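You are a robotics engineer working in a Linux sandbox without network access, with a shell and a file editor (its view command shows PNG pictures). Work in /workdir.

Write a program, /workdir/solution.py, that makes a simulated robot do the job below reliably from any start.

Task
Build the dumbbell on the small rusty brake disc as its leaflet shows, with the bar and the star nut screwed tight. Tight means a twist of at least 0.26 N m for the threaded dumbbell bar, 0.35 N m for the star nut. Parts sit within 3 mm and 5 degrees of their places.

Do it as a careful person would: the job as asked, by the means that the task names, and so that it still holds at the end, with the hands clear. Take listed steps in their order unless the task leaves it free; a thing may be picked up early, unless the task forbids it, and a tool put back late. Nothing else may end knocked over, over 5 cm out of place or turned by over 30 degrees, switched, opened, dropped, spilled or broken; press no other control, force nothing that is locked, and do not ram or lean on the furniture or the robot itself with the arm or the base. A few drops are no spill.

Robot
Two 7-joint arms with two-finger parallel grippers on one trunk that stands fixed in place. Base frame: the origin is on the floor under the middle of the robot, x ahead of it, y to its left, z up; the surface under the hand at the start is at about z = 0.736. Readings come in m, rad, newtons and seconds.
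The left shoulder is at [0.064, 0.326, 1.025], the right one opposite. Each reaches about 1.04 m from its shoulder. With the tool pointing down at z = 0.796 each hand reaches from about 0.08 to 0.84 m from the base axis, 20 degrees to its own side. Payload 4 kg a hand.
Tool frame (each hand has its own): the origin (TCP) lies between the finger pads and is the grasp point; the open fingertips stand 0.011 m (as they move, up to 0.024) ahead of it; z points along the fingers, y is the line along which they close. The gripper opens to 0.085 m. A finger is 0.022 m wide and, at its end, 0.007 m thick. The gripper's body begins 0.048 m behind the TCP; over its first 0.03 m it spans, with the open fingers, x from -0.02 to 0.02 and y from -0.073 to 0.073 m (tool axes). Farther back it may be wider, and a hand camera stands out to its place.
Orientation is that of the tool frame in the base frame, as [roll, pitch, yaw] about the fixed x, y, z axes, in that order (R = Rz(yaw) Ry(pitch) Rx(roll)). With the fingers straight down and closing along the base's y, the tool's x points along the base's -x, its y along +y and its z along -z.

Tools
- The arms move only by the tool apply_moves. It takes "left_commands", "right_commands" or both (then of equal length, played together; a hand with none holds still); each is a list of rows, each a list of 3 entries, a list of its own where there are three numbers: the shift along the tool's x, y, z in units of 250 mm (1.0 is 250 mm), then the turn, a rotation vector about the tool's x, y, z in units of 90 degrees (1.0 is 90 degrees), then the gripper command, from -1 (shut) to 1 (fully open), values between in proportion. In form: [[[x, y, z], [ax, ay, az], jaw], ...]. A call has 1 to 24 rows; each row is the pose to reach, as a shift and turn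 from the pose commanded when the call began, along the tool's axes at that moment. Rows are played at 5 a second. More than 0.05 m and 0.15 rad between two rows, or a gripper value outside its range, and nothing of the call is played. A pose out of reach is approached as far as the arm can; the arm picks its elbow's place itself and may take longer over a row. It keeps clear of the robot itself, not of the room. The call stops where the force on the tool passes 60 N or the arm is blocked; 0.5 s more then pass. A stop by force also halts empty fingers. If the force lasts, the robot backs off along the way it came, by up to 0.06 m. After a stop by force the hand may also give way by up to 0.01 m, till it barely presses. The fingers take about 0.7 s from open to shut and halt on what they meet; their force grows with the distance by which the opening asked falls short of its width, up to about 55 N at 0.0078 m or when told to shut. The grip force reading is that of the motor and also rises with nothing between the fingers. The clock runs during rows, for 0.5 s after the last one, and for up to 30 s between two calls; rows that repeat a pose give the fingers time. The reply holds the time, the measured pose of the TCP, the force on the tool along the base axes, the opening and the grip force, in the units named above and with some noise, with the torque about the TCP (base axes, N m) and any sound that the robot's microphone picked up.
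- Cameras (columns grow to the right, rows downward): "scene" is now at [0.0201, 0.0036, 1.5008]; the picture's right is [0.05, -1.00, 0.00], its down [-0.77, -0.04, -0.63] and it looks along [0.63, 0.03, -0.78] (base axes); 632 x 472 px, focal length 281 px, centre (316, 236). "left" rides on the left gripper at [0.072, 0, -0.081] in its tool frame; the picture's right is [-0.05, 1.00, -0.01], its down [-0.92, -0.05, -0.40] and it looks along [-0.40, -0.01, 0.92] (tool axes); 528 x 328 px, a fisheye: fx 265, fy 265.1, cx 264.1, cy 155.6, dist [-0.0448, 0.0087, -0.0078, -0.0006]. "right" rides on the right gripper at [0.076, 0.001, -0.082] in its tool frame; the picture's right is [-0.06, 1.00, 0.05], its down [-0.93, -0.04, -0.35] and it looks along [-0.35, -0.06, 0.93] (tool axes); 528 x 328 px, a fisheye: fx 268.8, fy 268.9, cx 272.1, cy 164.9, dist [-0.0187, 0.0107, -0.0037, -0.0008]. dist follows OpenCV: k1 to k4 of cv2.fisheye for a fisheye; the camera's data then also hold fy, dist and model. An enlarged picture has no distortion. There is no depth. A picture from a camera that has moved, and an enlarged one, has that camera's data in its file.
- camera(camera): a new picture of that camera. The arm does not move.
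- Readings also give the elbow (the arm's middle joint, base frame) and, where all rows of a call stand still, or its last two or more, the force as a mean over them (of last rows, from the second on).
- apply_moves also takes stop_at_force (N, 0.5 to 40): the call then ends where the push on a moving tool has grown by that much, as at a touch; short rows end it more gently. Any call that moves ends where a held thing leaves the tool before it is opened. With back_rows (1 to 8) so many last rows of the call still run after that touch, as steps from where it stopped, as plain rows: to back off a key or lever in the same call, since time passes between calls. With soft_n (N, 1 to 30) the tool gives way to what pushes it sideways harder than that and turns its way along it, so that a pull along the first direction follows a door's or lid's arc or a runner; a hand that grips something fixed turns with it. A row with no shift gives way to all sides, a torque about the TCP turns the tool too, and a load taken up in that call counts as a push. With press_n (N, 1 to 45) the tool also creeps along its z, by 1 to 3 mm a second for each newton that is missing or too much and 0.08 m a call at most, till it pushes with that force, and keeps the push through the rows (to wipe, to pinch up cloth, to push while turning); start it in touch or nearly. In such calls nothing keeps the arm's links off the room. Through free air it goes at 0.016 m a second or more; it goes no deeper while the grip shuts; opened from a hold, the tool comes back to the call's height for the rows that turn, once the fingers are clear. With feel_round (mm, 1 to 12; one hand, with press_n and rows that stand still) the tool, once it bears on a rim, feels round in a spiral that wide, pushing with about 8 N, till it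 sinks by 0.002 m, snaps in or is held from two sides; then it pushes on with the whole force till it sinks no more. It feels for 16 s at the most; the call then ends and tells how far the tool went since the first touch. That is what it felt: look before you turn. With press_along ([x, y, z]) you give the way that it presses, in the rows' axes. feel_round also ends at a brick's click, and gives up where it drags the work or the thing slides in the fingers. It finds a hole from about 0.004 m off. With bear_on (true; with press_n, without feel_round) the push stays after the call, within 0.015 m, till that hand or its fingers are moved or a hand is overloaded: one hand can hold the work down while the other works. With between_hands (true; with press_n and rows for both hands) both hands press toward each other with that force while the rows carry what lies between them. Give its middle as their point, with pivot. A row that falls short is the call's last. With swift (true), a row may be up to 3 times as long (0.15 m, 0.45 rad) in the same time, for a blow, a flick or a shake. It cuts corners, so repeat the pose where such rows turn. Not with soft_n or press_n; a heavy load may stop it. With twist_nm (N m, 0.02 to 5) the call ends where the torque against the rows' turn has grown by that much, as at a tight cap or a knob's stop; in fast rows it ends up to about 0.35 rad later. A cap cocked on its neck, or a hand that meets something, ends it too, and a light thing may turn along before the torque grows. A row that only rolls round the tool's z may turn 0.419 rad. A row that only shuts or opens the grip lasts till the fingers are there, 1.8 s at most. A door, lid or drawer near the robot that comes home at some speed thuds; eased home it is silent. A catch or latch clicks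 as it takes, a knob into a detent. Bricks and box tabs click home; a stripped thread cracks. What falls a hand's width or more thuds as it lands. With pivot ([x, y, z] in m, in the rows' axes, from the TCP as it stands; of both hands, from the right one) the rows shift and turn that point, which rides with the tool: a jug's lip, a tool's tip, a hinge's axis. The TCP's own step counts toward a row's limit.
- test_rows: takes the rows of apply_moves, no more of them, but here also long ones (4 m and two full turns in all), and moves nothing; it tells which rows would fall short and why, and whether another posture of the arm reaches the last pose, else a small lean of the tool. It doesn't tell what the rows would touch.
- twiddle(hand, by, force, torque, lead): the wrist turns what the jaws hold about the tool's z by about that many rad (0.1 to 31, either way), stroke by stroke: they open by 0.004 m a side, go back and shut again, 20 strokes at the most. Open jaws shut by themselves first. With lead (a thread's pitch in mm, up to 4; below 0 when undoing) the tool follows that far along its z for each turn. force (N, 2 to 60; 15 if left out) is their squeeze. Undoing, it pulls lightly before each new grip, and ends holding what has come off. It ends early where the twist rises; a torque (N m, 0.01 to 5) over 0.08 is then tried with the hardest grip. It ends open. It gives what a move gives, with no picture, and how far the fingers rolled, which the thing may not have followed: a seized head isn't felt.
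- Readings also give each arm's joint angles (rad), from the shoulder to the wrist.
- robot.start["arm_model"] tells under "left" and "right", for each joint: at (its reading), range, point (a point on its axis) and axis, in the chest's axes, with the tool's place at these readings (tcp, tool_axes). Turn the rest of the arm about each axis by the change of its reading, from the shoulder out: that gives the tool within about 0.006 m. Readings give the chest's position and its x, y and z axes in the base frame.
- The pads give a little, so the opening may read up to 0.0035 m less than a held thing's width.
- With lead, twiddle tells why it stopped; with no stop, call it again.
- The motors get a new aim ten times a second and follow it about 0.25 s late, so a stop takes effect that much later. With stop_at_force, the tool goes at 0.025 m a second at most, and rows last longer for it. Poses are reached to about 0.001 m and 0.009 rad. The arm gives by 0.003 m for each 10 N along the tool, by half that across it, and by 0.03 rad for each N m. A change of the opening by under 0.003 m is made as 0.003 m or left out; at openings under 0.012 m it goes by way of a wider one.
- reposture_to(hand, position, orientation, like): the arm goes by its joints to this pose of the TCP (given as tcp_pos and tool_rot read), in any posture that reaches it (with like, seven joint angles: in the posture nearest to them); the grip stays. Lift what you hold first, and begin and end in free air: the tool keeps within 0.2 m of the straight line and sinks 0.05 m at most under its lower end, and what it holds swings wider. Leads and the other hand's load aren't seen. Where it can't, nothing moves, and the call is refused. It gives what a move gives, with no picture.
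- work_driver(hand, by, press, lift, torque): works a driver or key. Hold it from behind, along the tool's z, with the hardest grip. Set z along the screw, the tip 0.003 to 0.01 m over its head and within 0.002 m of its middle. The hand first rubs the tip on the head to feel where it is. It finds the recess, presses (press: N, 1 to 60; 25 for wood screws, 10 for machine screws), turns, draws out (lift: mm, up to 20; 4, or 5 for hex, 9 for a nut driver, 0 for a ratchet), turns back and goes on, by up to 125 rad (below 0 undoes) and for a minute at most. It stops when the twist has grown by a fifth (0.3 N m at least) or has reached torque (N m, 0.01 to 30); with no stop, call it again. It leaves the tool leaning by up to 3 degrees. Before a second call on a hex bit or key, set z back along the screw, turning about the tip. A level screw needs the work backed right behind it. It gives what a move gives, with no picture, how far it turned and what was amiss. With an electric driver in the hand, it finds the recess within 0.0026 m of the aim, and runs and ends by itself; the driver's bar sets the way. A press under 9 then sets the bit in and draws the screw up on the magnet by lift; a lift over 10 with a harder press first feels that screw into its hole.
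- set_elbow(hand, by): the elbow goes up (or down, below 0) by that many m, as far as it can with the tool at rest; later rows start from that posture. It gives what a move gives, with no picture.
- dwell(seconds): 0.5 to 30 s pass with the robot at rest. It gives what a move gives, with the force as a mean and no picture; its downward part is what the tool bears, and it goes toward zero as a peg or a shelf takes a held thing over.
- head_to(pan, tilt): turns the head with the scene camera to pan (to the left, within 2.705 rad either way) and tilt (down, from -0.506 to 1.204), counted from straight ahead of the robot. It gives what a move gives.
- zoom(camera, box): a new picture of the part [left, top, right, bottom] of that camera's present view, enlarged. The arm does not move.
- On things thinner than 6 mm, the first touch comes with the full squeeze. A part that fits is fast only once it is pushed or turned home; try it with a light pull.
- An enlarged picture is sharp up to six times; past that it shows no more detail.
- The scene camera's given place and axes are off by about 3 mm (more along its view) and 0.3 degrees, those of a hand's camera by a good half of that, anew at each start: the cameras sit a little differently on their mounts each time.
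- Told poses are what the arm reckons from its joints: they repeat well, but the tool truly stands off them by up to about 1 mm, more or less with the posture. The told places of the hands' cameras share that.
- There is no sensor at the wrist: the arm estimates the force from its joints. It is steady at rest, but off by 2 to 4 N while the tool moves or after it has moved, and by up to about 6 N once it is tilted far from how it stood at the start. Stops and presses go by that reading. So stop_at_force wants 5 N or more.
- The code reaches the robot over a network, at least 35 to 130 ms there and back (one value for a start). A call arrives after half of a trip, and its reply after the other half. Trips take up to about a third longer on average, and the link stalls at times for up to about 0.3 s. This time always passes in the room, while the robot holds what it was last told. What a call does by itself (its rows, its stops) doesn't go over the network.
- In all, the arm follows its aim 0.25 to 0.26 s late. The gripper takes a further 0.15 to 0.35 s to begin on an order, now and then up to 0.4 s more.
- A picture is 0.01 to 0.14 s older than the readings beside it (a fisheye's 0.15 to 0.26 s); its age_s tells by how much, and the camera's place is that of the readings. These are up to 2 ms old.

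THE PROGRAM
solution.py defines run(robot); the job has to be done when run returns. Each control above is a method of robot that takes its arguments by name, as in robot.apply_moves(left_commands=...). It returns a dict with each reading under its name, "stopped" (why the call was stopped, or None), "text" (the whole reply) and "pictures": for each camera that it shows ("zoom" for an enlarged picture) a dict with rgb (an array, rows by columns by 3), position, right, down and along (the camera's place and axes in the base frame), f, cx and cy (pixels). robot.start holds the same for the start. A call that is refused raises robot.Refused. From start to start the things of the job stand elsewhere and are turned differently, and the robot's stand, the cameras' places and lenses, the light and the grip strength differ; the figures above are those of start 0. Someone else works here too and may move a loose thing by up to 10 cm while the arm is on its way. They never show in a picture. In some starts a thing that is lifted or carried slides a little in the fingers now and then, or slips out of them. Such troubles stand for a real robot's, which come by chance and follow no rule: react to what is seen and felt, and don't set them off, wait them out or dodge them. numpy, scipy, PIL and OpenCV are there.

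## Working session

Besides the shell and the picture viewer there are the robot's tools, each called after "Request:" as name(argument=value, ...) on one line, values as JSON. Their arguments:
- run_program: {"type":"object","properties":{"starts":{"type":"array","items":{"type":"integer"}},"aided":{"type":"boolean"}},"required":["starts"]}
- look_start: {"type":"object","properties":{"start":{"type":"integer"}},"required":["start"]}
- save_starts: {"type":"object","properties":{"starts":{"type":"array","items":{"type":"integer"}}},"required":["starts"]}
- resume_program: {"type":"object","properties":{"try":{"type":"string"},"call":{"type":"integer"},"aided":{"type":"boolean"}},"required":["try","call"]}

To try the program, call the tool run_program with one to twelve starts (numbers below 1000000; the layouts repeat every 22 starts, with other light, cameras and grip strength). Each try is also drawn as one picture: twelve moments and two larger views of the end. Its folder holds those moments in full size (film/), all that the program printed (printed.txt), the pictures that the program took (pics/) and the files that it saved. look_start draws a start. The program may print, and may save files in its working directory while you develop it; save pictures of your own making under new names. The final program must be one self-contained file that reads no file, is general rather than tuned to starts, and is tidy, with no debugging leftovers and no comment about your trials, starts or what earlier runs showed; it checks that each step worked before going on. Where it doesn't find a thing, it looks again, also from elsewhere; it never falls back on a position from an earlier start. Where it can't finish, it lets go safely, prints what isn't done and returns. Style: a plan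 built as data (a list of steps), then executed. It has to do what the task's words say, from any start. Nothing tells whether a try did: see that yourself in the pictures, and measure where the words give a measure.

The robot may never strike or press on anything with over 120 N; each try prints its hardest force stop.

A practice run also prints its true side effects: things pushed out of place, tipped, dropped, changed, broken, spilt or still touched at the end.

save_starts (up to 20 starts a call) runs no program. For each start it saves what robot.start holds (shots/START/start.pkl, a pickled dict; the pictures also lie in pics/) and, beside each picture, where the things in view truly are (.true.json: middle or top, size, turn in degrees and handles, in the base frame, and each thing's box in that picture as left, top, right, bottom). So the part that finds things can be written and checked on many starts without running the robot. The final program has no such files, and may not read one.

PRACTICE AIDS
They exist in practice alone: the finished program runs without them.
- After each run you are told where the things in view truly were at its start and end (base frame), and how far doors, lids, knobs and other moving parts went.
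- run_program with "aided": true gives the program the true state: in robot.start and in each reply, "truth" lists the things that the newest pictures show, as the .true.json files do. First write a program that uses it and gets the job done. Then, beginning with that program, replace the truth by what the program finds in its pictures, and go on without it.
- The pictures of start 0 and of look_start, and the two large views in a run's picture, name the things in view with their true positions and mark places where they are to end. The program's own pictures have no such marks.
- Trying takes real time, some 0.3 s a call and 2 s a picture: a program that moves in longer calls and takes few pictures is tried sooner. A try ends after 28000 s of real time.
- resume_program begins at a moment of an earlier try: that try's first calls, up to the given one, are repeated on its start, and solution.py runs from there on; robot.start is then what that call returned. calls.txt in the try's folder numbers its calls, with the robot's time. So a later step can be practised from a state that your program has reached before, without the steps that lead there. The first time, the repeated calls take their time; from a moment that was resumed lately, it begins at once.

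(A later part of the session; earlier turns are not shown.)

```bash
cd /workdir && wc -l src/*.py && cat mk.sh && cat src/a_data.py
```

```text
  200 src/a_data.py
  299 src/b_vision.py
  251 src/c_plan.py
  147 src/d_robot.py
  401 src/e_build.py
 1298 total
#!/bin/bash
cd /workdir; cat src/*.py dev/hook.py > solution.py && python -c "import ast;ast.parse(open('solution.py').read())"
"""Builds the brake disc dumbbell: screws the bar into the rusty disc, stacks the
parts on it in the leaflet's order and tightens the star nut."""
from contextlib import contextmanager
from dataclasses import dataclass, field, replace

import cv2
import numpy as np
from scipy.ndimage import map_coordinates, maximum_filter, minimum
from scipy.optimize import minimize
from scipy.spatial.transform import Rotation

PLAN = [
    {"do": "find", "part": "rusty disc"},
    {"do": "fit", "part": "bar", "rests_at": 11.5},
    {"do": "screw", "part": "bar", "rests_at": 6, "torque": 0.26},
    {"do": "fit", "part": "sprocket", "rests_at": 23},
    {"do": "fit", "part": "guard", "rests_at": 47},
    {"do": "fit", "part": "grip", "rests_at": 59},
    {"do": "fit", "part": "guard", "rests_at": 164},
    {"do": "fit", "part": "sprocket", "rests_at": 176},
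    {"do": "fit", "part": "grey disc", "rests_at": 191},
    {"do": "fit", "part": "washer", "rests_at": 241},
    {"do": "fit", "part": "star nut", "rests_at": 261},
    {"do": "screw", "part": "star nut", "rests_at": 250, "torque": 0.35},
]

UP = np.array([0.0, 0.0, 1.0])
SIDE = {"left": 1, "right": -1}
BENCH_GUESS = 0.74


@dataclass(frozen=True)
class Shape:
    """A round part. Lengths, like the plan's heights, are in kit units (about 1 mm,
    measured at each start) and heights count from the part's foot."""
    tubes: tuple           # solid pieces: inner radius, outer radius, bottom, top
    circles: tuple         # sharp edges: radius, height; the first is the reference
    face: tuple = ()       # rings (radius, height) that show the part's colour
    colour: tuple = ()     # log brightness, red/green and green/blue against the bench
    spread: tuple = ()     # how much each of these may differ
    held_by: tuple = ()    # radius at which it is gripped, height of the fingertips
    tilts: tuple = ()      # leans of the tool that suit it, the best first

    @property
    def radius(self):
        return max(t[1] for t in self.tubes)

    @property
    def height(self):
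        return max(t[3] for t in self.tubes)


# At this lean the bar passes in front of the gripper's body and camera.
SLANT = 0.98

SHAPES = {
    "rusty disc": Shape(
        tubes=((58, 85, 24, 29.5), (0, 63, 0, 5), (58, 63, 0, 24), (8.4, 17.7, 0, 19)),
        circles=((84.9, 29.5), (58.2, 29), (17.7, 19), (8.4, 17.5)),
        face=((66, 30), (78, 30)), colour=(-0.53, -0.16, -0.25), spread=(0.35, 0.13, 0.17)),
    "grey disc": Shape(
        tubes=((0, 85, 0, 5), (0, 61, 0, 30), (10.5, 18, 30, 50)),
        circles=((17.6, 50), (12.4, 50), (10.5, 48), (61, 30), (85, 5)),
        face=((28, 30), (40, 30), (54, 30)), colour=(-0.63, -0.18, -0.28),
        spread=(0.35, 0.13, 0.17), held_by=(18, 34), tilts=(0, 0.4)),
    "bar": Shape(
        tubes=((0, 8, 0, 13), (0, 30, 13, 17), (0, 10, 17, 243), (0, 8, 243, 259), (0, 6, 259, 261)),
        circles=((30, 17), (6, 261), (8, 259)),
        face=((18, 17), (25, 17)), colour=(-1.33, -0.06, -0.17), spread=(0.35, 0.18, 0.22),
        held_by=(10, 85), tilts=(1.2,)),
    "grip": Shape(
        tubes=((10.5, 16.4, 0, 105),), circles=((16, 105), (12, 105), (10.5, 103.5), (16.2, 0.3)),
        face=((7, 12), (7, 55), (7, 100)), colour=(-1.7, -0.11, -0.22), spread=(0.4, 0.2, 0.25),
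        held_by=(16.5, 50), tilts=(SLANT,)),
    "sprocket": Shape(
        tubes=((10.5, 31, 0, 23.5),), circles=((27, 24), (12, 24), (10.5, 22.5)),
        face=((16, 24), (24, 24)), colour=(-0.97, -0.17, -0.29), spread=(0.33, 0.14, 0.2),
        held_by=(30.7, 3), tilts=(SLANT,)),
    "guard": Shape(
        tubes=((10.5, 27, 0, 12),), circles=((26.7, 12), (12, 12), (10.5, 10.5)),
        face=((16, 12), (22, 12)), colour=(-0.47, 0.85, -0.13), spread=(0.45, 0.3, 0.4),
        held_by=(27, 1.5), tilts=(SLANT,)),
    "washer": Shape(
        tubes=((10.5, 24, 0, 9),), circles=((23.6, 9), (12, 9), (10.5, 7.5)),
        face=((15, 9), (20, 9)), colour=(-0.24, -0.01, 0.45), spread=(0.45, 0.13, 0.2),
        held_by=(24, 1.2), tilts=(0, 0.5, SLANT)),
    "star nut": Shape(
        tubes=((8.4, 17, 0, 20), (17, 29, 2, 18)), circles=((16.5, 20), (10, 20), (8.4, 18.5)),
        face=((12, 20), (15, 20)), colour=(-0.4, -0.16, -0.25), spread=(0.9, 0.12, 0.15),
        held_by=(29, 3), tilts=(0, 0.5, SLANT)),
    "rim": Shape(tubes=((58, 85, 24, 29.5),), circles=((84.9, 29.5), (58.2, 29))),
    "hub": Shape(tubes=((8.4, 17.7, 0, 19),), circles=((17.7, 19), (10, 19), (8.4, 17.5))),
    "bar tip": Shape(tubes=((0, 10, 215, 241.5), (0, 8, 241.5, 259), (0, 6, 259, 261)),
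                     circles=((6.2, 261), (8, 259), (10, 241.5))),
    "block": Shape(tubes=((0, 57, 0, 30),), circles=()),
}
BAR_FOOT_IN_BLOCK = 17
HUB_TOP = 19
BAR_TOP = 267
THREAD_PITCH = 2.0
LOBE = np.pi / 3
STROKE = 4 * LOBE


class Trouble(Exception):
    """A step did not work out."""


@dataclass(eq=False)
class Part:
    kind: str
    foot: np.ndarray       # middle of its lowest face
    unit: float            # metres to a kit unit
    turn: np.ndarray = field(default_factory=lambda: np.eye(3))
    match: float = 0.0     # how well its edges agreed with the picture, 0 to 1
    bar: float = 0.0       # how far the bar reaches up through it

    @property
    def shape(self):
        return SHAPES[self.kind]

    def at(self, height):
        return self.foot + self.turn[:, 2] * height * self.unit

    def place(self, points):
        return self.foot + self.unit * np.asarray(points) @ self.turn.T


# ---------------------------------------------------------------- geometry

def rotation(vector):
    return Rotation.from_rotvec(vector).as_matrix()


def rotation_vector(matrix):
    return Rotation.from_matrix(matrix).as_rotvec()


def heading_of(vector):
    return np.arctan2(vector[1], vector[0])


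def wrap(angle, period=2 * np.pi):
    return (angle + period / 2) % period - period / 2


def tool(heading, tilt):
    """Fingers leaning from straight down toward heading, with the camera on the upper side."""
    s, c = np.sin(tilt), np.cos(tilt)
    return rotation(heading * UP) @ np.array([[c, 0, s], [0, -1, 0], [s, 0, -c]])


def ring(radius, height, count):
    angle = np.arange(count) * 2 * np.pi / count
    return np.c_[radius * np.cos(angle), radius * np.sin(angle), np.full(count, float(height))]


def lattice(*axes):
    return np.stack(np.meshgrid(*axes, indexing="ij"), -1)


def fingertip(opening):
    """How far the fingertips stand ahead of the TCP."""
    return np.interp(opening, [0, 0.02, 0.05, 0.07, 0.085], [0.024, 0.0235, 0.020, 0.016, 0.011])


def finger_boxes(opening):
    """Fingers, knuckles and palm as boxes (low corner, high corner) in the tool frame."""
    tip, y = fingertip(opening), opening / 2
    half = [((-0.011, y, tip - 0.008), (0.011, y + 0.007, tip)),
            ((-0.012, y, tip - 0.038), (0.012, y + 0.014, tip - 0.007)),
            ((-0.0195, y, tip - 0.072), (0.0195, y + 0.033, tip - 0.038))]
    mirrored = [((a[0], -b[1], a[2]), (b[0], -a[1], b[2])) for a, b in half]
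    return half + mirrored + [((-0.0195, -0.073, -0.105), (0.0195, 0.073, -0.048))]


SHUT_CORNER = np.array([-0.011, 0, 0.024])
WRIST_BOXES = [((-0.038, -0.038, -0.2), (0.038, 0.038, -0.105)),
               ((-0.056, -0.02, -0.126), (-0.03, 0.02, -0.086)),
               ((0.03, -0.02, -0.126), (0.105, 0.02, -0.083)),
               ((0.03, -0.047, -0.175), (0.08, 0.047, -0.139))]


def hand_points(opening):
    """Points over the surface of the hand, in the tool frame."""
    points = []
    for low, high in finger_boxes(opening) + WRIST_BOXES:
        box = lattice(*[np.linspace(a, b, int((b - a) / 0.012) + 2) for a, b in zip(low, high)])
        points.append(box[((box == low) | (box == high)).any(-1)])
    return np.vstack(points)


def between(start, end, step, turn):
    """Poses along the straight way from start to end, without start itself."""
    shift, spin = end[0] - start[0], rotation_vector(start[1].T @ end[1])
    count = max(1, int(np.ceil(max(np.linalg.norm(shift) / step, np.linalg.norm(spin) / turn))))
    return [(start[0] + shift * i / count, start[1] @ rotation(spin * i / count))
            for i in range(1, count + 1)]
```

```bash
cd /workdir && cat src/b_vision.py
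```

```text
# ------------------------------------------------------------------ vision

class View:
    """A picture with its camera; hand is the (place, axes, opening) of a gripper in front of it."""

    def __init__(self, picture, shift=0.0, hand=None):
        self.picture, self.hand = picture, hand
        self.eye = np.asarray(picture["position"], float) + shift
        self.axes = np.array([picture[k] for k in ("right", "down", "along")], float)
        self.size = np.array(picture["rgb"].shape[1::-1])
        self.slopes = {}

    def pixels(self, points):
        c = self.picture
        x, y, z = np.moveaxis((np.asarray(points) - self.eye) @ self.axes.T, -1, 0)
        if c.get("model") == "fisheye":
            off = np.maximum(np.hypot(x, y), 1e-9)
            angle = np.arctan2(off, z)
            gain = angle * np.polyval([*c["dist"][::-1], 1], angle ** 2) / off
        else:
            gain = 1 / np.maximum(z, 1e-6)
        return np.stack([c["cx"] + c["f"] * x * gain, c["cy"] + c.get("fy", c["f"]) * y * gain], -1)

    def pixel_size(self, point):
        return np.linalg.norm(point - self.eye) / self.picture["f"]

    def shows(self, points):
        """Which points lie in the picture and not behind the gripper."""
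        uv = self.pixels(points)
        seen = ((uv > 2) & (uv < self.size - 3)).all(-1)
        if self.hand:
            place, axes, opening = self.hand
            eye = (self.eye - place) @ axes
            rays = (points - self.eye) @ axes + 1e-12
            for low, high in finger_boxes(opening):
                a, b = (np.array(low) - 0.001 - eye) / rays, (np.array(high) + 0.001 - eye) / rays
                enter, leave = np.minimum(a, b).max(-1), np.maximum(a, b).min(-1)
                seen &= ~((enter < leave) & (enter < 1) & (leave > 0))
        return seen

    @staticmethod
    def sample(planes, uv):
        return [map_coordinates(p, [uv[..., 1], uv[..., 0]], order=1) for p in planes]

    def edge(self, points, tangents, blur):
        """For each point, from 0 to 1, how clearly an edge runs along its tangent."""
        if blur not in self.slopes:
            smooth = cv2.GaussianBlur(np.log(self.picture["rgb"].astype("f4") + 12), (0, 0), blur)
            gy, gx = np.gradient(smooth, axis=(0, 1))
            self.slopes[blur] = [(a * b).sum(2) * blur ** 2 for a, b in ((gx, gx), (gx, gy), (gy, gy))]
        uv = self.pixels(points)
        way = self.pixels(points + 1e-4 * tangents) - uv
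        u, v = np.moveaxis(way / (np.linalg.norm(way, axis=-1, keepdims=True) + 1e-12), -1, 0)
        xx, xy, yy = self.sample(self.slopes[blur], uv)
        across = np.abs(xx * v * v - 2 * xy * u * v + yy * u * u)
        strength = np.maximum(np.sqrt(across) - 2 * np.sqrt(np.abs(xx + yy - across)), 0)
        return strength / (strength + 0.08)

    def colours(self):
        """Log brightness, red over green and green over blue of each pixel."""
        smooth = cv2.GaussianBlur(self.picture["rgb"].astype("f4"), (0, 0), 0.8)
        r, g, b = np.moveaxis(np.log(smooth + 6), -1, 0)
        return np.dstack([(r + g) / 2, r - g, g - b])

    def covered(self, parts, margin):
        """The pixels that these parts take up."""
        mask = np.zeros(self.size[::-1], "u1")
        for part in parts:
            for _, radius, bottom, top in part.shape.tubes:
                rim = np.vstack([ring(radius + margin, z, 24) for z in (bottom, top)])
                hull = cv2.convexHull(self.pixels(part.place(rim)).round().astype("i4"))
                cv2.fillConvexPoly(mask, hull, 1)
        return mask


def stitch(pictures):
    """Joins enlarged pictures of one camera at rest into a single one."""
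    first = pictures[0]
    sizes = [np.array(p["rgb"].shape[1::-1]) for p in pictures]
    centres = [np.array([p["cx"], p["cy"]]) for p in pictures]
    gains = [first["f"] / p["f"] for p in pictures]
    centre = np.max([c * g for c, g in zip(centres, gains)], 0)
    size = (centre + np.max([(s - c) * g for s, c, g in zip(sizes, centres, gains)], 0)).astype(int)
    rgb = np.zeros((size[1], size[0], 3), "u1")
    for picture, own, gain in zip(pictures, centres, gains):
        cv2.warpAffine(picture["rgb"], np.c_[gain * np.eye(2), centre - gain * own], tuple(size.tolist()),
                       dst=rgb, borderMode=cv2.BORDER_TRANSPARENT)
    return dict(first, rgb=rgb, cx=centre[0], cy=centre[1])


def climb(merit, start, step):
    """The nearest peak of merit."""
    simplex = start + np.vstack([np.zeros(len(start)), step * np.eye(len(start))])
    options = {"initial_simplex": simplex, "xatol": step / 30, "fatol": 1e-3}
    return minimize(lambda x: -merit(x), start, method="Nelder-Mead", options=options).x


def line(start, end, count):
    """Points and tangents along the middle of a straight edge."""
    start, span = np.array(start, float), np.subtract(end, start)
    share = np.linspace(0.12, 0.88, count)[:, None]
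    return start + span * share, np.tile(span / np.linalg.norm(span), (count, 1))


def joined(edges):
    return np.vstack([e[0] for e in edges]), np.vstack([e[1] for e in edges])


def camera_error(picture, place, axes):
    """How far a hand's camera sits off its told place (tool axes), from the fully open pads."""
    x, inner, outer, tip, back = 0.0107, 0.04255, 0.0492, 0.0108, -0.0255
    ends = [((x, inner, back), (x, inner, tip)), ((-x, inner, back), (-x, inner, tip)),
            ((x, outer, back), (x, outer, tip)), ((x, inner, tip), (-x, inner, tip)),
            ((x, inner, back), (-x, inner, back)), ((x, inner, back), (x, outer, back)),
            ((x, inner, tip - 0.0016), (x, outer, tip - 0.0016))]
    points, tangents = joined([line(np.multiply(a, (1, s, 1)), np.multiply(b, (1, s, 1)), 10)
                               for a, b in ends for s in (1, -1)])
    view = View(picture)

    def merit(error, blur=0.8):
        return view.edge(place + (points - error[..., None, :]) @ axes.T, tangents @ axes.T, blur).mean(-1)

    trials = lattice(*[np.arange(-n, n + 1) * 0.001 for n in (5, 5, 8)]).reshape(-1, 3)
    error = climb(merit, trials[merit(trials, 1.8).argmax()], 0.0005)
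    return error, merit(error)


def outline(part, view):
    """Points and tangents, in the part's own frame, of the edges that this view can see."""
    eye = (view.eye - part.foot) @ part.turn / part.unit
    edges = []
    for radius, height in part.shape.circles:
        points = ring(radius, height, 40 + int(radius))
        edges.append((points, np.cross(UP, points) / radius))
    for _, radius, bottom, top in part.shape.tubes:
        if top - bottom > 1.4 * radius and np.hypot(*eye[:2]) > 1.2 * radius:
            for sign in (1, -1):
                angle = heading_of(eye) + sign * np.arccos(radius / np.hypot(*eye[:2]))
                x, y = radius * np.cos(angle), radius * np.sin(angle)
                edges.append(line((x, y, bottom), (x, y, top), 4 + int((top - bottom) / 4)))
    points, tangents = joined(edges)
    rays = (eye - points) / np.linalg.norm(eye - points, axis=1, keepdims=True)
    march = points + np.geomspace(1, 260, 50)[:, None, None] * rays
    out, z = np.hypot(march[..., 0], march[..., 1]), march[..., 2]
    seen = view.shows(part.place(points))
    for inner, outer, bottom, top in part.shape.tubes + ((0, 9.5, 0, part.bar),):
        seen &= ~((out > inner + 1.5) & (out < outer - 0.5) & (z > bottom) & (z < top - 0.3)).any(0)
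    return points[seen], tangents[seen]


def fit(view, part, reach, depth=0.0, lean=None):
    """The part where its edges lie in the picture: within reach across its axis, within
    depth along the line of sight and, if lean gives an axis, turned about that."""
    height = part.shape.circles[0][1]
    pixel = view.pixel_size(part.at(height))
    step = max(pixel, reach / 12, 0.0004)
    sight = (part.at(height) - view.eye) / np.linalg.norm(part.at(height) - view.eye)
    ways = np.array([part.turn[:, 0], part.turn[:, 1]] + ([sight] if depth else []))
    limits = np.array([reach, reach, depth][:len(ways)])

    def moved(x):
        turn = rotation(lean * x[-1] * 20) @ part.turn if len(x) > len(ways) else part.turn
        foot = part.at(height) + x[:len(ways)] @ ways - turn[:, 2] * height * part.unit
        return replace(part, foot=foot, turn=turn)

    def refine(x, blur):
        points, tangents = outline(moved(x), view)
        if len(points) < 20:
            return x, 0.0

        def merit(y):
            trial = moved(y)
            doubt = 0.02 * np.sum((y[:len(ways)] / limits) ** 4) + 400 * np.sum(y[len(ways):] ** 2)
            return view.edge(trial.place(points), tangents @ trial.turn.T, blur).mean() - doubt

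        x = climb(merit, x, blur * pixel)
        return x, merit(x)

    points, tangents = outline(part, view)
    if len(points) < 20:
        return replace(part, match=0.0)
    across = np.arange(-reach, reach + step / 2, step)
    trials = lattice(across, across, *([np.linspace(-depth, depth, 7)[1:-1]] if depth else []))
    coarse = round(max(1.0, 0.8 * step / pixel), 1)
    scores = view.edge(part.place(points) + (trials @ ways)[..., None, :], tangents @ part.turn.T, coarse).mean(-1)
    peaks = scores == maximum_filter(scores, 3)
    results = []
    for x in trials[peaks][np.argsort(-scores[peaks])[:3]]:
        if lean is not None:
            x = np.append(x, 0.0)
        if coarse > 1.5:
            x, _ = refine(x, coarse)
        results.append(refine(x, 1.0))
    x, match = max(results, key=lambda r: r[1])
    return replace(moved(x), match=match)


def lobe_heading(view, nut):
    """The heading of one of the star nut's six lobes."""
    sides = [((18, 4.5, 17), (28, 4.5, 17)), ((18, -4.5, 17), (28, -4.5, 17)), ((29, -4, 17), (29, 4, 17))]
    points, tangents = joined([line(a, b, 6) for a, b in sides])
    blur = round(max(1.0, 0.0008 / view.pixel_size(nut.foot)), 1)
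    angles = np.radians(np.arange(360))
    turns = rotation(angles[:, None] * UP).transpose(0, 2, 1)
    scores = view.edge(nut.foot + nut.unit * points @ turns, tangents @ turns, blur).mean(-1)
    return angles[scores.reshape(6, 60).mean(0).argmax()]


class Bench:
    """What one wide view shows on the bench top."""
    CELL = 0.004
    XS, YS = np.arange(0.24, 0.96, CELL), np.arange(-0.62, 0.62, CELL)

    def __init__(self, view, height, unit):
        self.view, self.unit = view, unit
        self.cells = lattice(self.XS, self.YS, [height])[:, :, 0]
        self.seen = view.shows(self.cells)
        colours = view.colours()
        self.colours = colours - self.usual(colours, -0.35, 0.3)
        self.wood = self.likeness((-0.1, 0, 0), (0.35, 0.1, 0.12))

    def usual(self, colours, right, left):
        """The colour that prevails on a strip of the bench."""
        x, y = self.cells[..., 0], self.cells[..., 1]
        strip = self.seen & (x > 0.33) & (x < 0.72) & (y > right) & (y < left)
        uv = self.view.pixels(self.cells[strip if strip.any() else self.seen])
        return np.median(View.sample(np.moveaxis(colours, -1, 0), uv), axis=1)

    def likeness(self, colour, spread):
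        return np.exp(-0.5 * (((self.colours - colour) / spread) ** 2).sum(-1)).astype("f4")

    def mean_over(self, image, rings, lift):
        """For a part standing at each cell, the image's mean over rings round its axis."""
        total = 0.0
        for radius, height in rings:
            layer = View.sample([image], self.view.pixels(self.cells + UP * (height + lift) * self.unit))[0]
            spots = (ring(radius * self.unit / self.CELL, 0, 90)[:, :2]).round().astype(int)
            kernel = np.zeros((2 * np.abs(spots).max() + 1,) * 2, "f4")
            np.add.at(kernel, tuple((spots + len(kernel) // 2).T), 1 / len(spots))
            total = total + cv2.filter2D(layer, -1, kernel, borderType=cv2.BORDER_CONSTANT)
        return total / len(rings)

    def find(self, kind, count, known):
        """Up to count parts of a kind, the clearest first, besides the known ones."""
        shape = SHAPES[kind]
        lift, around = (BAR_FOOT_IN_BLOCK, 70) if kind == "bar" else (0, shape.radius + 16)
        free = 1 - self.view.covered(known, 2).astype("f4")
        colour = self.mean_over(self.likeness(shape.colour, shape.spread) * free, shape.face, lift)
        colour -= 0.5 * self.mean_over(self.wood, shape.face, lift)
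        halo = [(around, 8)]
        on_wood = self.mean_over(self.wood * free, halo, 0) / (self.mean_over(free, halo, 0) + 0.05)
        score = colour * np.clip(on_wood / 0.45, 0, 1)
        for other in known:
            apart = np.linalg.norm(self.cells[..., :2] - other.foot[:2], axis=-1)
            score[apart < 0.85 * (other.shape.radius + shape.radius) * self.unit] = 0
        peaks = (score == maximum_filter(score, 11)) & (score > 0.15)
        rated = []
        for i in np.argsort(-score[peaks])[:count + 3]:
            guess = Part(kind, self.cells[peaks][i] + UP * lift * self.unit, self.unit)
            part = fit(self.view, guess, 0.02 if max(shape.radius, shape.height) > 50 else 0.009)
            rated.append((part.match * np.sqrt(score[peaks][i]), part))
        found = []
        for rating, part in sorted(rated, key=lambda r: -r[0]):
            alone = all(np.linalg.norm(part.foot - p.foot) > 1.7 * shape.radius * self.unit for p in found)
            if rating > 0.1 and alone:
                found.append(replace(part, match=rating))
        return found[:count]

    def clutter(self, known):
        """For each cell, how tall a thing that is no part of the kit could stand there."""
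        beside = self.usual(self.colours, 0.48, 0.62)
        bare = np.maximum(self.wood, self.likeness(beside - (0.1, 0, 0), (0.35, 0.1, 0.12)))
        other = ((bare < 0.15) & (self.view.covered(known, 9) == 0)).astype("f4")
        taken = (View.sample([other], self.view.pixels(self.cells))[0] > 0.5) & (self.cells[..., 0] > 0.36)
        taken = cv2.morphologyEx(taken.astype("u1"), cv2.MORPH_OPEN, np.ones((3, 3), "u1"))
        taken = cv2.morphologyEx(taken, cv2.MORPH_CLOSE, np.ones((5, 5), "u1"))
        # Thin spikes do not show, so a thing counts as tall as it is long, outward and in depth.
        count, things = cv2.connectedComponents(taken)
        outward = np.abs(self.cells[..., 1])
        nearest = minimum(outward, things, range(count))[things]
        heights = (np.minimum(0.035 + outward - nearest, 0.17) * taken).astype("f4")
        behind = np.full(len(self.YS), 0.3)
        for i in reversed(range(len(self.XS))):
            behind = np.minimum(behind + self.CELL, 0.3) * taken[i]
            heights[i] = np.maximum(heights[i], behind)
        return heights


def find_rusty_disc(view):
    """The rusty disc and a first measure of the kit's size, or None."""
    found = [part for unit in (0.00091, 0.00097, 0.00103, 0.00109)
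             for part in Bench(view, BENCH_GUESS, unit).find("rusty disc", 1, [])]
    if not found:
        return None
    best = max(found, key=lambda p: p.match)
    sizes = [fit(view, replace(best, unit=best.unit * k), 0.005) for k in np.arange(0.96, 1.045, 0.01)]
    return max(sizes, key=lambda p: p.match)
```

```bash
cd /workdir && cat src/c_plan.py src/d_robot.py
```

```text
# ---------------------------------------------------------------- planning

# Resting postures: x of the TCP, inward heading, tilt, and joint angles (right arm) to be near.
POSTURES = {
    "upright": (0.42, 0.0, 0.0, [-0.5, 0.15, -0.45, 1.4, 0.05, 1.6, 0.0]),
    "slanted": (0.53, 0.8, SLANT, [-0.75, 0.17, -0.15, 1.8, 2.05, -1.2, -1.35]),
}


class Arm:
    """Kinematics of one arm, to foresee how its joints follow a way of the tool."""

    def __init__(self, start, hand):
        model = start["arm_model"][hand]
        chest, origin = np.array(start["chest axes"]), np.array(start["chest position"])
        self.at, self.range = np.array(model["at"]), np.array(model["range"])
        self.points = np.array(model["point"]) @ chest + origin
        self.axes = np.array(model["axis"]) @ chest
        self.axes /= np.linalg.norm(self.axes, axis=1, keepdims=True)
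        self.tcp = np.array(model["tcp"]) @ chest + origin
        self.tool = (np.array(model["tool_axes"]) @ chest).T
        self.rests = {}
        for name, (x, heading, tilt, near) in POSTURES.items():
            pose = np.array([x, 0.39 * SIDE[hand], 1.15]), tool(-SIDE[hand] * heading, tilt)
            self.rests[name] = pose, self.solve(pose, np.append(near[:6], -SIDE[hand] * near[6]))

    def forward(self, joints):
        """The tool's place and axes, and each joint's point and axis."""
        turn, shift, points, axes = np.eye(3), np.zeros(3), [], []
        for point, axis, own in zip(self.points, self.axes, rotation(self.axes * (joints - self.at)[:, None])):
            points.append(turn @ point + shift)
            axes.append(turn @ axis)
            shift = shift + turn @ (point - own @ point)
            turn = turn @ own
        return turn @ self.tcp + shift, turn @ self.tool, np.array(points), np.array(axes)

    def solve(self, pose, joints):
        for _ in range(25):
            place, turn, points, axes = self.forward(joints)
            miss = np.r_[pose[0] - place, 0.3 * rotation_vector(pose[1] @ turn.T)]
            if np.linalg.norm(miss) < 5e-4:
                return joints
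            jacobian = np.r_[np.cross(axes, place - points).T, 0.3 * axes.T]
            change = jacobian.T @ np.linalg.solve(jacobian @ jacobian.T + 1e-4 * np.eye(6), miss)
            joints = joints + change * min(1, 0.3 / np.abs(change).max())
        return None

    def follow(self, joints, poses):
        """The joints at each pose, or None if they come near a limit or have to whip round."""
        track = []
        for pose in poses:
            new = self.solve(pose, joints)
            if new is None or np.abs(new - joints).max() > 0.45:
                return None
            spare = np.minimum(new - self.range[:, 0], self.range[:, 1] - new)
            if (spare < [0.3, 0.2, 0.3, 0.06, 0.25, 0.1, 0.25]).any() or new[3] < 0.22:
                return None
            joints = new
            track.append(new)
        return track

    def links(self, joints):
        """Points along the middle of the arm, from the upper arm to the gripper's body."""
        place, turn, points, _ = self.forward(joints)
        corners = [(points[1] + points[3]) / 2, points[3], points[5], place - 0.2 * turn[:, 2]]
        return np.vstack([np.linspace(a, b, 6) for a, b in zip(corners, corners[1:])])


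def trace(poses):
    """Closely spaced poses along a way through the given ones."""
    return poses[:1] + [p for a, b in zip(poses, poses[1:]) for p in between(a, b, 0.03, 0.12)]


def raised(pose, by):
    return pose[0] + by * UP, pose[1]


def gap_to(parts, points):
    """The least distance from the points to the parts, each taken as solid down to the bench."""
    gap = 1.0
    for part in parts:
        out = np.linalg.norm(points[:, :2] - part.foot[:2], axis=1)
        for _, radius, _, top in part.shape.tubes:
            gap = min(gap, np.maximum(out - radius * part.unit, points[:, 2] - part.at(top)[2]).min())
    return gap


def grasp_pose(part, heading, tilt):
    """Where the tool holds a part. A leaning tool takes it near the pads' lowest corner."""
    radius, height = part.shape.held_by
    axes = tool(heading, tilt)
    corner = np.array([-0.011 if tilt else 0.0, 0, fingertip(2 * radius * part.unit)])
    beyond = np.interp(tilt, [0, 0.4, SLANT, 1.2], [0, -0.004, 0.002, 0.012]) + (part.kind == "grip") * 0.004
    ahead = np.array([np.cos(heading), np.sin(heading), 0])
    return part.at(height) + beyond * ahead - axes @ corner, axes


@dataclass
class Job:
    """How one hand brings one part to its place."""
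    hand: str
    part: Part
    heading: float
    tilt: float
    opening: float
    posture: str = ""
    enter: list = None     # from rest to where the hand sights the target
    fetch: list = None     # from there to just over the part
    carry: list = None     # from there to just over the target
    leave: list = None     # from there back to rest


class Planner:
    """Chooses grasps and ways that the arms can follow and that touch nothing."""

    def __init__(self, arms, built, loose, clutter, failed):
        self.arms, self.built, self.loose, self.failed = arms, built, loose, failed
        self.base = built[0]
        self.high = self.base.at(280)[2] + 0.06
        self.clutter = {}
        for cells in (1, 3, 6, 15):
            disc = cv2.getStructuringElement(cv2.MORPH_ELLIPSE, (2 * cells + 1,) * 2)
            self.clutter[cells * Bench.CELL] = cv2.dilate(clutter, disc)

    def clutter_gap(self, points):
        i = np.clip(np.searchsorted(Bench.XS, points[:, 0]), 0, len(Bench.XS) - 1)
        j = np.clip(np.searchsorted(Bench.YS, points[:, 1]), 0, len(Bench.YS) - 1)
        free = [margin for margin, heights in self.clutter.items()
                if ((heights[i, j] == 0) | (points[:, 2] > self.base.foot[2] + heights[i, j] + 0.01)).all()]
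        return max(free, default=0.0)

    def gap(self, poses, body, parts):
        points = np.vstack([place + body @ axes.T for place, axes in poses])
        return min(gap_to(parts, points), self.clutter_gap(points))

    def track(self, hand, joints, poses):
        """The joints along a way, if the arm follows it clear of the things and the other arm."""
        track = self.arms[hand].follow(joints, trace(poses))
        if track is None:
            return None
        links = np.vstack([self.arms[hand].links(q) for q in track[::2]])
        inward = -SIDE[hand] * links[:, 1]
        if (gap_to(self.built + self.loose, links) < 0.06 or self.clutter_gap(links - 0.05 * UP) < 0.05
                or inward.max() > 0.2 or (inward[links[:, 0] < 0.22] > -0.14).any()
                or links[:, 2].min() < self.base.foot[2] + 0.1):
            return None
        return track

    def ways(self, hand, low, far, body, parts):
        """Clear ways from a pose over a part to one over the dumbbell, the lowest first."""
        least = max(low[0][2], far[0][2])
        homeward = self.arms[hand].rests["upright"][0][0] - low[0]
        for level in [z for z in (least, least + 0.05, least + 0.11) if z < self.high] + [max(least, self.high)]:
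            for lift, pull in ((1.0, 0.0), (0.1, 0.3), (0.02, 0.55)):
                gate = np.append((low[0] + pull * homeward)[:2], level), low[1]
                way = [low, raised(low, min(lift, level - low[0][2])), gate, raised(far, level - far[0][2]), far]
                if self.gap(trace(way[1:-1]), body, parts) > 0.014:
                    yield way

    def grasps(self, kind):
        """Each clear grasp of a part of this kind, the most promising first."""
        rated = []
        for part in (p for p in self.loose if p.kind == kind):
            others = self.built + [p for p in self.loose if p is not part]
            first, count = (heading_of(part.turn[:, 1]), 6) if kind == "star nut" else (0.0, 36)
            for rank, tilt in enumerate(part.shape.tilts):
                for play in (0.018, 0.009):
                    opening = min(2 * part.shape.held_by[0] * part.unit + play, 0.085)
                    body = hand_points(opening)
                    for heading in wrap(first + np.arange(count) * 2 * np.pi / count):
                        gap = self.gap([grasp_pose(part, heading, tilt)], body, others)
                        for hand, arm in self.arms.items():
                            out = part.foot - arm.points[1]
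                            twist = abs(wrap(heading - heading_of(out) + SIDE[hand] * 0.6 * (tilt > 0.7)))
                            tried = sum(old.hand == hand and abs(wrap(old.heading - heading)) < 0.45
                                        and np.linalg.norm(old.part.foot - part.foot) < 0.01 for old in self.failed)
                            cost = (1.5 * rank + 0.7 * twist + 3 * np.hypot(*out[:2]) + 0.8 * (play < 0.01)
                                    + 2 * tried - 130 * min(gap, 0.02))
                            if gap > 0.0025:
                                rated.append((cost, Job(hand, part, heading, tilt, opening)))
        return [job for _, job in sorted(rated, key=lambda r: r[0])]

    def seats(self, job, height):
        """Clear poses in which the hand can leave the part at its place."""
        there = replace(job.part, foot=self.base.at(height))
        others = [p for p in self.loose if p is not job.part]
        out = heading_of(self.base.foot - self.arms[job.hand].points[1])
        if job.tilt > 0.7:
            headings = out - SIDE[job.hand] * np.array([0.65, 0.45, 0.85, 1.05, 0.25, 1.25, 1.45, 0.05])
        else:
            headings = out + np.array([0, 0.5, -0.5]) + 0.5 * wrap(job.heading - out)
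        poses = [grasp_pose(there, heading, job.tilt) for heading in headings]
        gaps = [min(self.gap([pose], hand_points(job.opening), others), 0.016) for pose in poses]
        return [poses[i] for i in np.argsort(np.negative(gaps), kind="stable")[:3] if gaps[i] > 0.005]

    def complete(self, job, seat, height):
        """The job with all its ways, or None if the arm cannot do it so."""
        part, bar = job.part, job.part.kind == "bar"
        others = self.built + [p for p in self.loose if p is not part]
        posture = "slanted" if job.tilt > 0.7 else "upright"
        rest, joints = self.arms[job.hand].rests[posture]
        grasp = grasp_pose(part, job.heading, job.tilt)
        hover = raised(grasp, max(0.04, (part.shape.height - part.shape.held_by[1]) * part.unit + 0.02))
        over = raised(seat, ((HUB_TOP if bar else BAR_TOP) - height) * part.unit + 0.03)
        body = hand_points(job.opening)[::3]
        load = np.vstack([part.place(ring(r, z, 24)) for _, r, z, _ in part.shape.tubes])
        loaded = np.vstack([body, (load - grasp[0]) @ grasp[1]])
        back = np.cross(over[1][:, 1], UP) * (0.09 if bar else 0.06 * np.cos(job.tilt) ** 2)
        sight = over[0] + back, over[1]
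        enter = [rest, raised(sight, max(self.high - sight[0][2], 0)), sight]
        leave = [raised(over, max(self.high - over[0][2], 0)), rest]
        if self.gap(trace(enter), body, others + [part]) < 0.012:
            return None
        for carry in self.ways(job.hand, raised(grasp, 0.04) if bar else hover, over, loaded, others):
            if bar:
                fetch = [enter[1], raised(hover, self.high - hover[0][2]), hover]
            else:
                fetch = carry[-2::-1]
            if self.track(job.hand, joints, enter + fetch + [grasp] + carry + [seat] + leave):
                return replace(job, posture=posture, enter=enter[1:], fetch=fetch, carry=carry, leave=leave)
        return None

    def job(self, kind, height):
        for job in self.grasps(kind):
            place, axes = grasp_pose(job.part, job.heading, job.tilt)
            wrist = np.linalg.norm(place - 0.31 * axes[:, 2] - self.arms[job.hand].points[1])
            if 0.26 < wrist < 0.73:
                for seat in self.seats(job, height):
                    whole = self.complete(job, seat, height)
                    if whole:
                        return whole
        raise Trouble(f"no hand can take the {kind} without touching something else")

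    def steadying(self):
        """A hand, and a way for its shut fingers from rest to just over the rusty disc's rim."""
        body = hand_points(0.0)
        for hand, need in (("right", 0.016), ("left", 0.016), ("right", 0.005), ("left", 0.005)):
            rest, joints = self.arms[hand].rests["slanted"]
            out = heading_of(self.base.foot - self.arms[hand].points[1])
            for aside in (0.0, 0.5, -0.5, 0.9, -0.9):
                for heading in out - SIDE[hand] * np.array([0.65, 0.45, 0.85, 1.05, 0.25, 1.25]):
                    axes = tool(heading, SLANT)
                    spot = self.base.at(30) - 72 * self.base.unit * rotation((heading + aside) * UP)[:, 0]
                    touch = spot - axes @ SHUT_CORNER, axes
                    off = touch[0] + (spot - self.base.at(30)) + 0.05 * UP, axes
                    way = [rest, raised(off, self.high - off[0][2]), off, raised(touch, 0.022)]
                    if self.gap(trace([off, touch]), body, self.loose) > need and self.track(hand, joints, way):
                        return hand, way
        raise Trouble("no hand can reach the rusty disc's rim")


# ------------------------------------------------------------------- robot

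class Hand:
    """One arm with its gripper and camera."""

    def __init__(self, robot, name, readings):
        self.robot, self.name, self.readings = robot, name, readings
        self.arm = Arm(robot.start, name)
        self.jaw = 1.0
        self.lens = robot.start["pictures"][name]
        self.mount = (View(self.lens).eye - self.place) @ self.axes, View(self.lens).axes @ self.axes
        self.camera_error = np.zeros(3)

    def reading(self, what):
        return np.array(self.readings[f"{self.name}_{what}"], float)

    @property
    def place(self):
        return self.reading("tcp_pos")

    @property
    def axes(self):
        return Rotation.from_euler("xyz", self.reading("tool_rot")).as_matrix()

    @property
    def pose(self):
        return self.place, self.axes

    @property
    def opening(self):
        return float(self.reading("gripper_width"))

    def play(self, rows, **options):
        """Plays rows of (shift, turn, jaw) in metres and radians; tells why they stopped."""
        commands = [[(np.array(s) / 0.25).tolist(), (np.array(t) / (np.pi / 2)).tolist(), float(j)]
                    for s, t, j in rows]
        reply = self.robot.apply_moves(**{f"{self.name}_commands": commands}, **options)
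        self.readings.update(reply)
        return reply["stopped"]

    def rows_to(self, poses):
        place, axes = self.pose
        return [((p - place) @ axes, rotation_vector(axes.T @ r), self.jaw) for p, r in poses]

    def travel(self, way, step=0.04):
        """Goes through free air by way of these poses."""
        poses = []
        for a, b in zip([self.pose] + way, way):
            if np.linalg.norm(a[0] - b[0]) + np.linalg.norm(a[1] - b[1]) > 1e-6:
                poses += between(a, b, step, 0.125)
        while poses:
            count = len(poses) if len(poses) < 5 else min(len(poses) - 2, 8)
            leg, poses = poses[:count], poses[count:]
            stopped = self.play(self.rows_to(leg if poses else leg + leg[-1:] * 2))
            if stopped or self.away_from(leg[-1]) > 0.02:
                raise Trouble(f"the {self.name} hand did not get there ({stopped or 'it fell short'})")

    def away_from(self, pose):
        return np.linalg.norm(np.r_[self.place - pose[0], 0.1 * rotation_vector(self.axes.T @ pose[1])])

    def settle(self, pose):
        for allowed in (0.001, 0.0016):
            if self.away_from(pose) > allowed:
                self.travel([pose])

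    def feel(self, pose):
        """Moves slowly to the pose; true if the tool met something on the way.
        The force reading is rough, so a touch counts only if it comes twice at one place."""
        touch = None
        for _ in range(12):
            poses = between(self.pose, pose, 0.04, 0.1)
            stopped = self.play(self.rows_to(poses[:3]), stop_at_force=10 if touch is None else 12)
            if not stopped:
                if self.away_from(poses[:3][-1]) > 0.006:
                    raise Trouble(f"something holds the {self.name} arm back")
                if len(poses) <= 3:
                    return False
            elif "force" not in stopped:
                raise Trouble(stopped)
            elif touch is not None and np.linalg.norm(self.place - touch) < 0.0012:
                break
            else:
                touch = self.place
        return True

    def withdraw(self, way):
        """Rises straight up to the way's height and follows it."""
        self.travel([raised(self.pose, max(way[0][0][2] - self.place[2], 0))] + way)

    def grip(self, opening):
        jaw = float(np.clip(opening / 0.0425 - 1, -1, 1))
        if jaw != self.jaw:
            self.jaw = jaw
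            self.play([(np.zeros(3), np.zeros(3), jaw)] * 2)

    def roll(self, angle, step, sink=0.0, wait=0, **options):
        """Turns the tool about its own axis, clockwise from above; tells how far it went and if it stopped."""
        count = int(np.ceil(abs(angle) / step))
        rows = [(sink * UP * i / count, angle * UP * i / count, self.jaw) for i in range(1, count + 1)]
        axes, joint = self.axes, self.reading("joint angles")[6]
        stopped = self.play(rows + rows[-1:] * wait, **options)
        roughly = self.reading("joint angles")[6] - joint
        return roughly + wrap(heading_of((axes.T @ self.axes)[:, 0]) - roughly), stopped

    def twist(self):
        return self.reading("moment")[2]

    def park(self):
        """Goes up and out of the way, wherever the hand is."""
        place = self.arm.rests["upright"][0][0]
        if np.linalg.norm((self.place - place) * (0.2, 1, 1)) > 0.035:
            self.withdraw([(place, self.axes)])

    def rest(self, posture):
        """Takes up a known posture at the resting place."""
        (place, axes), joints = self.arm.rests[posture]
        self.park()
        if np.abs(self.reading("joint angles") - joints).max() > 0.2:
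            self.readings.update(self.robot.reposture_to(
                hand=self.name, position=place.tolist(), like=joints.tolist(),
                orientation=Rotation.from_matrix(axes).as_euler("xyz").tolist()))

    def calibrate(self):
        """Finds where the camera truly sits; the fingers must be fully open."""
        picture = self.robot.camera(camera=self.name)["pictures"][self.name]
        error, match = camera_error(picture, *self.pose)
        if match > 0.4:
            self.camera_error = error

    def look(self, point, radius):
        """An enlarged view of what lies within radius of a point."""
        place, axes = self.pose
        right, down, along = self.mount[1] @ axes.T
        whole = View(dict(self.lens, position=place + axes @ self.mount[0], right=right, down=down, along=along))
        half = np.clip(self.lens["f"] * np.arctan2(radius, np.linalg.norm(point - whole.eye)), 44, 150)
        picture = enlarge(self.robot, self.name, whole, whole.pixels(point), (half, half))
        return View(picture, axes @ self.camera_error, (place, axes, self.opening))


def enlarge(robot, camera, view, centre, half):
    half = np.minimum(half, view.size / 2)
    centre = np.clip(centre, half, view.size - half)
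    box = np.r_[centre - half, centre + half].round().astype(int).tolist()
    picture = robot.zoom(camera=camera, box=box)["pictures"]["zoom"]
    return dict(picture, cx=picture["cx"] - 0.5, cy=picture["cy"] - 0.5)
```

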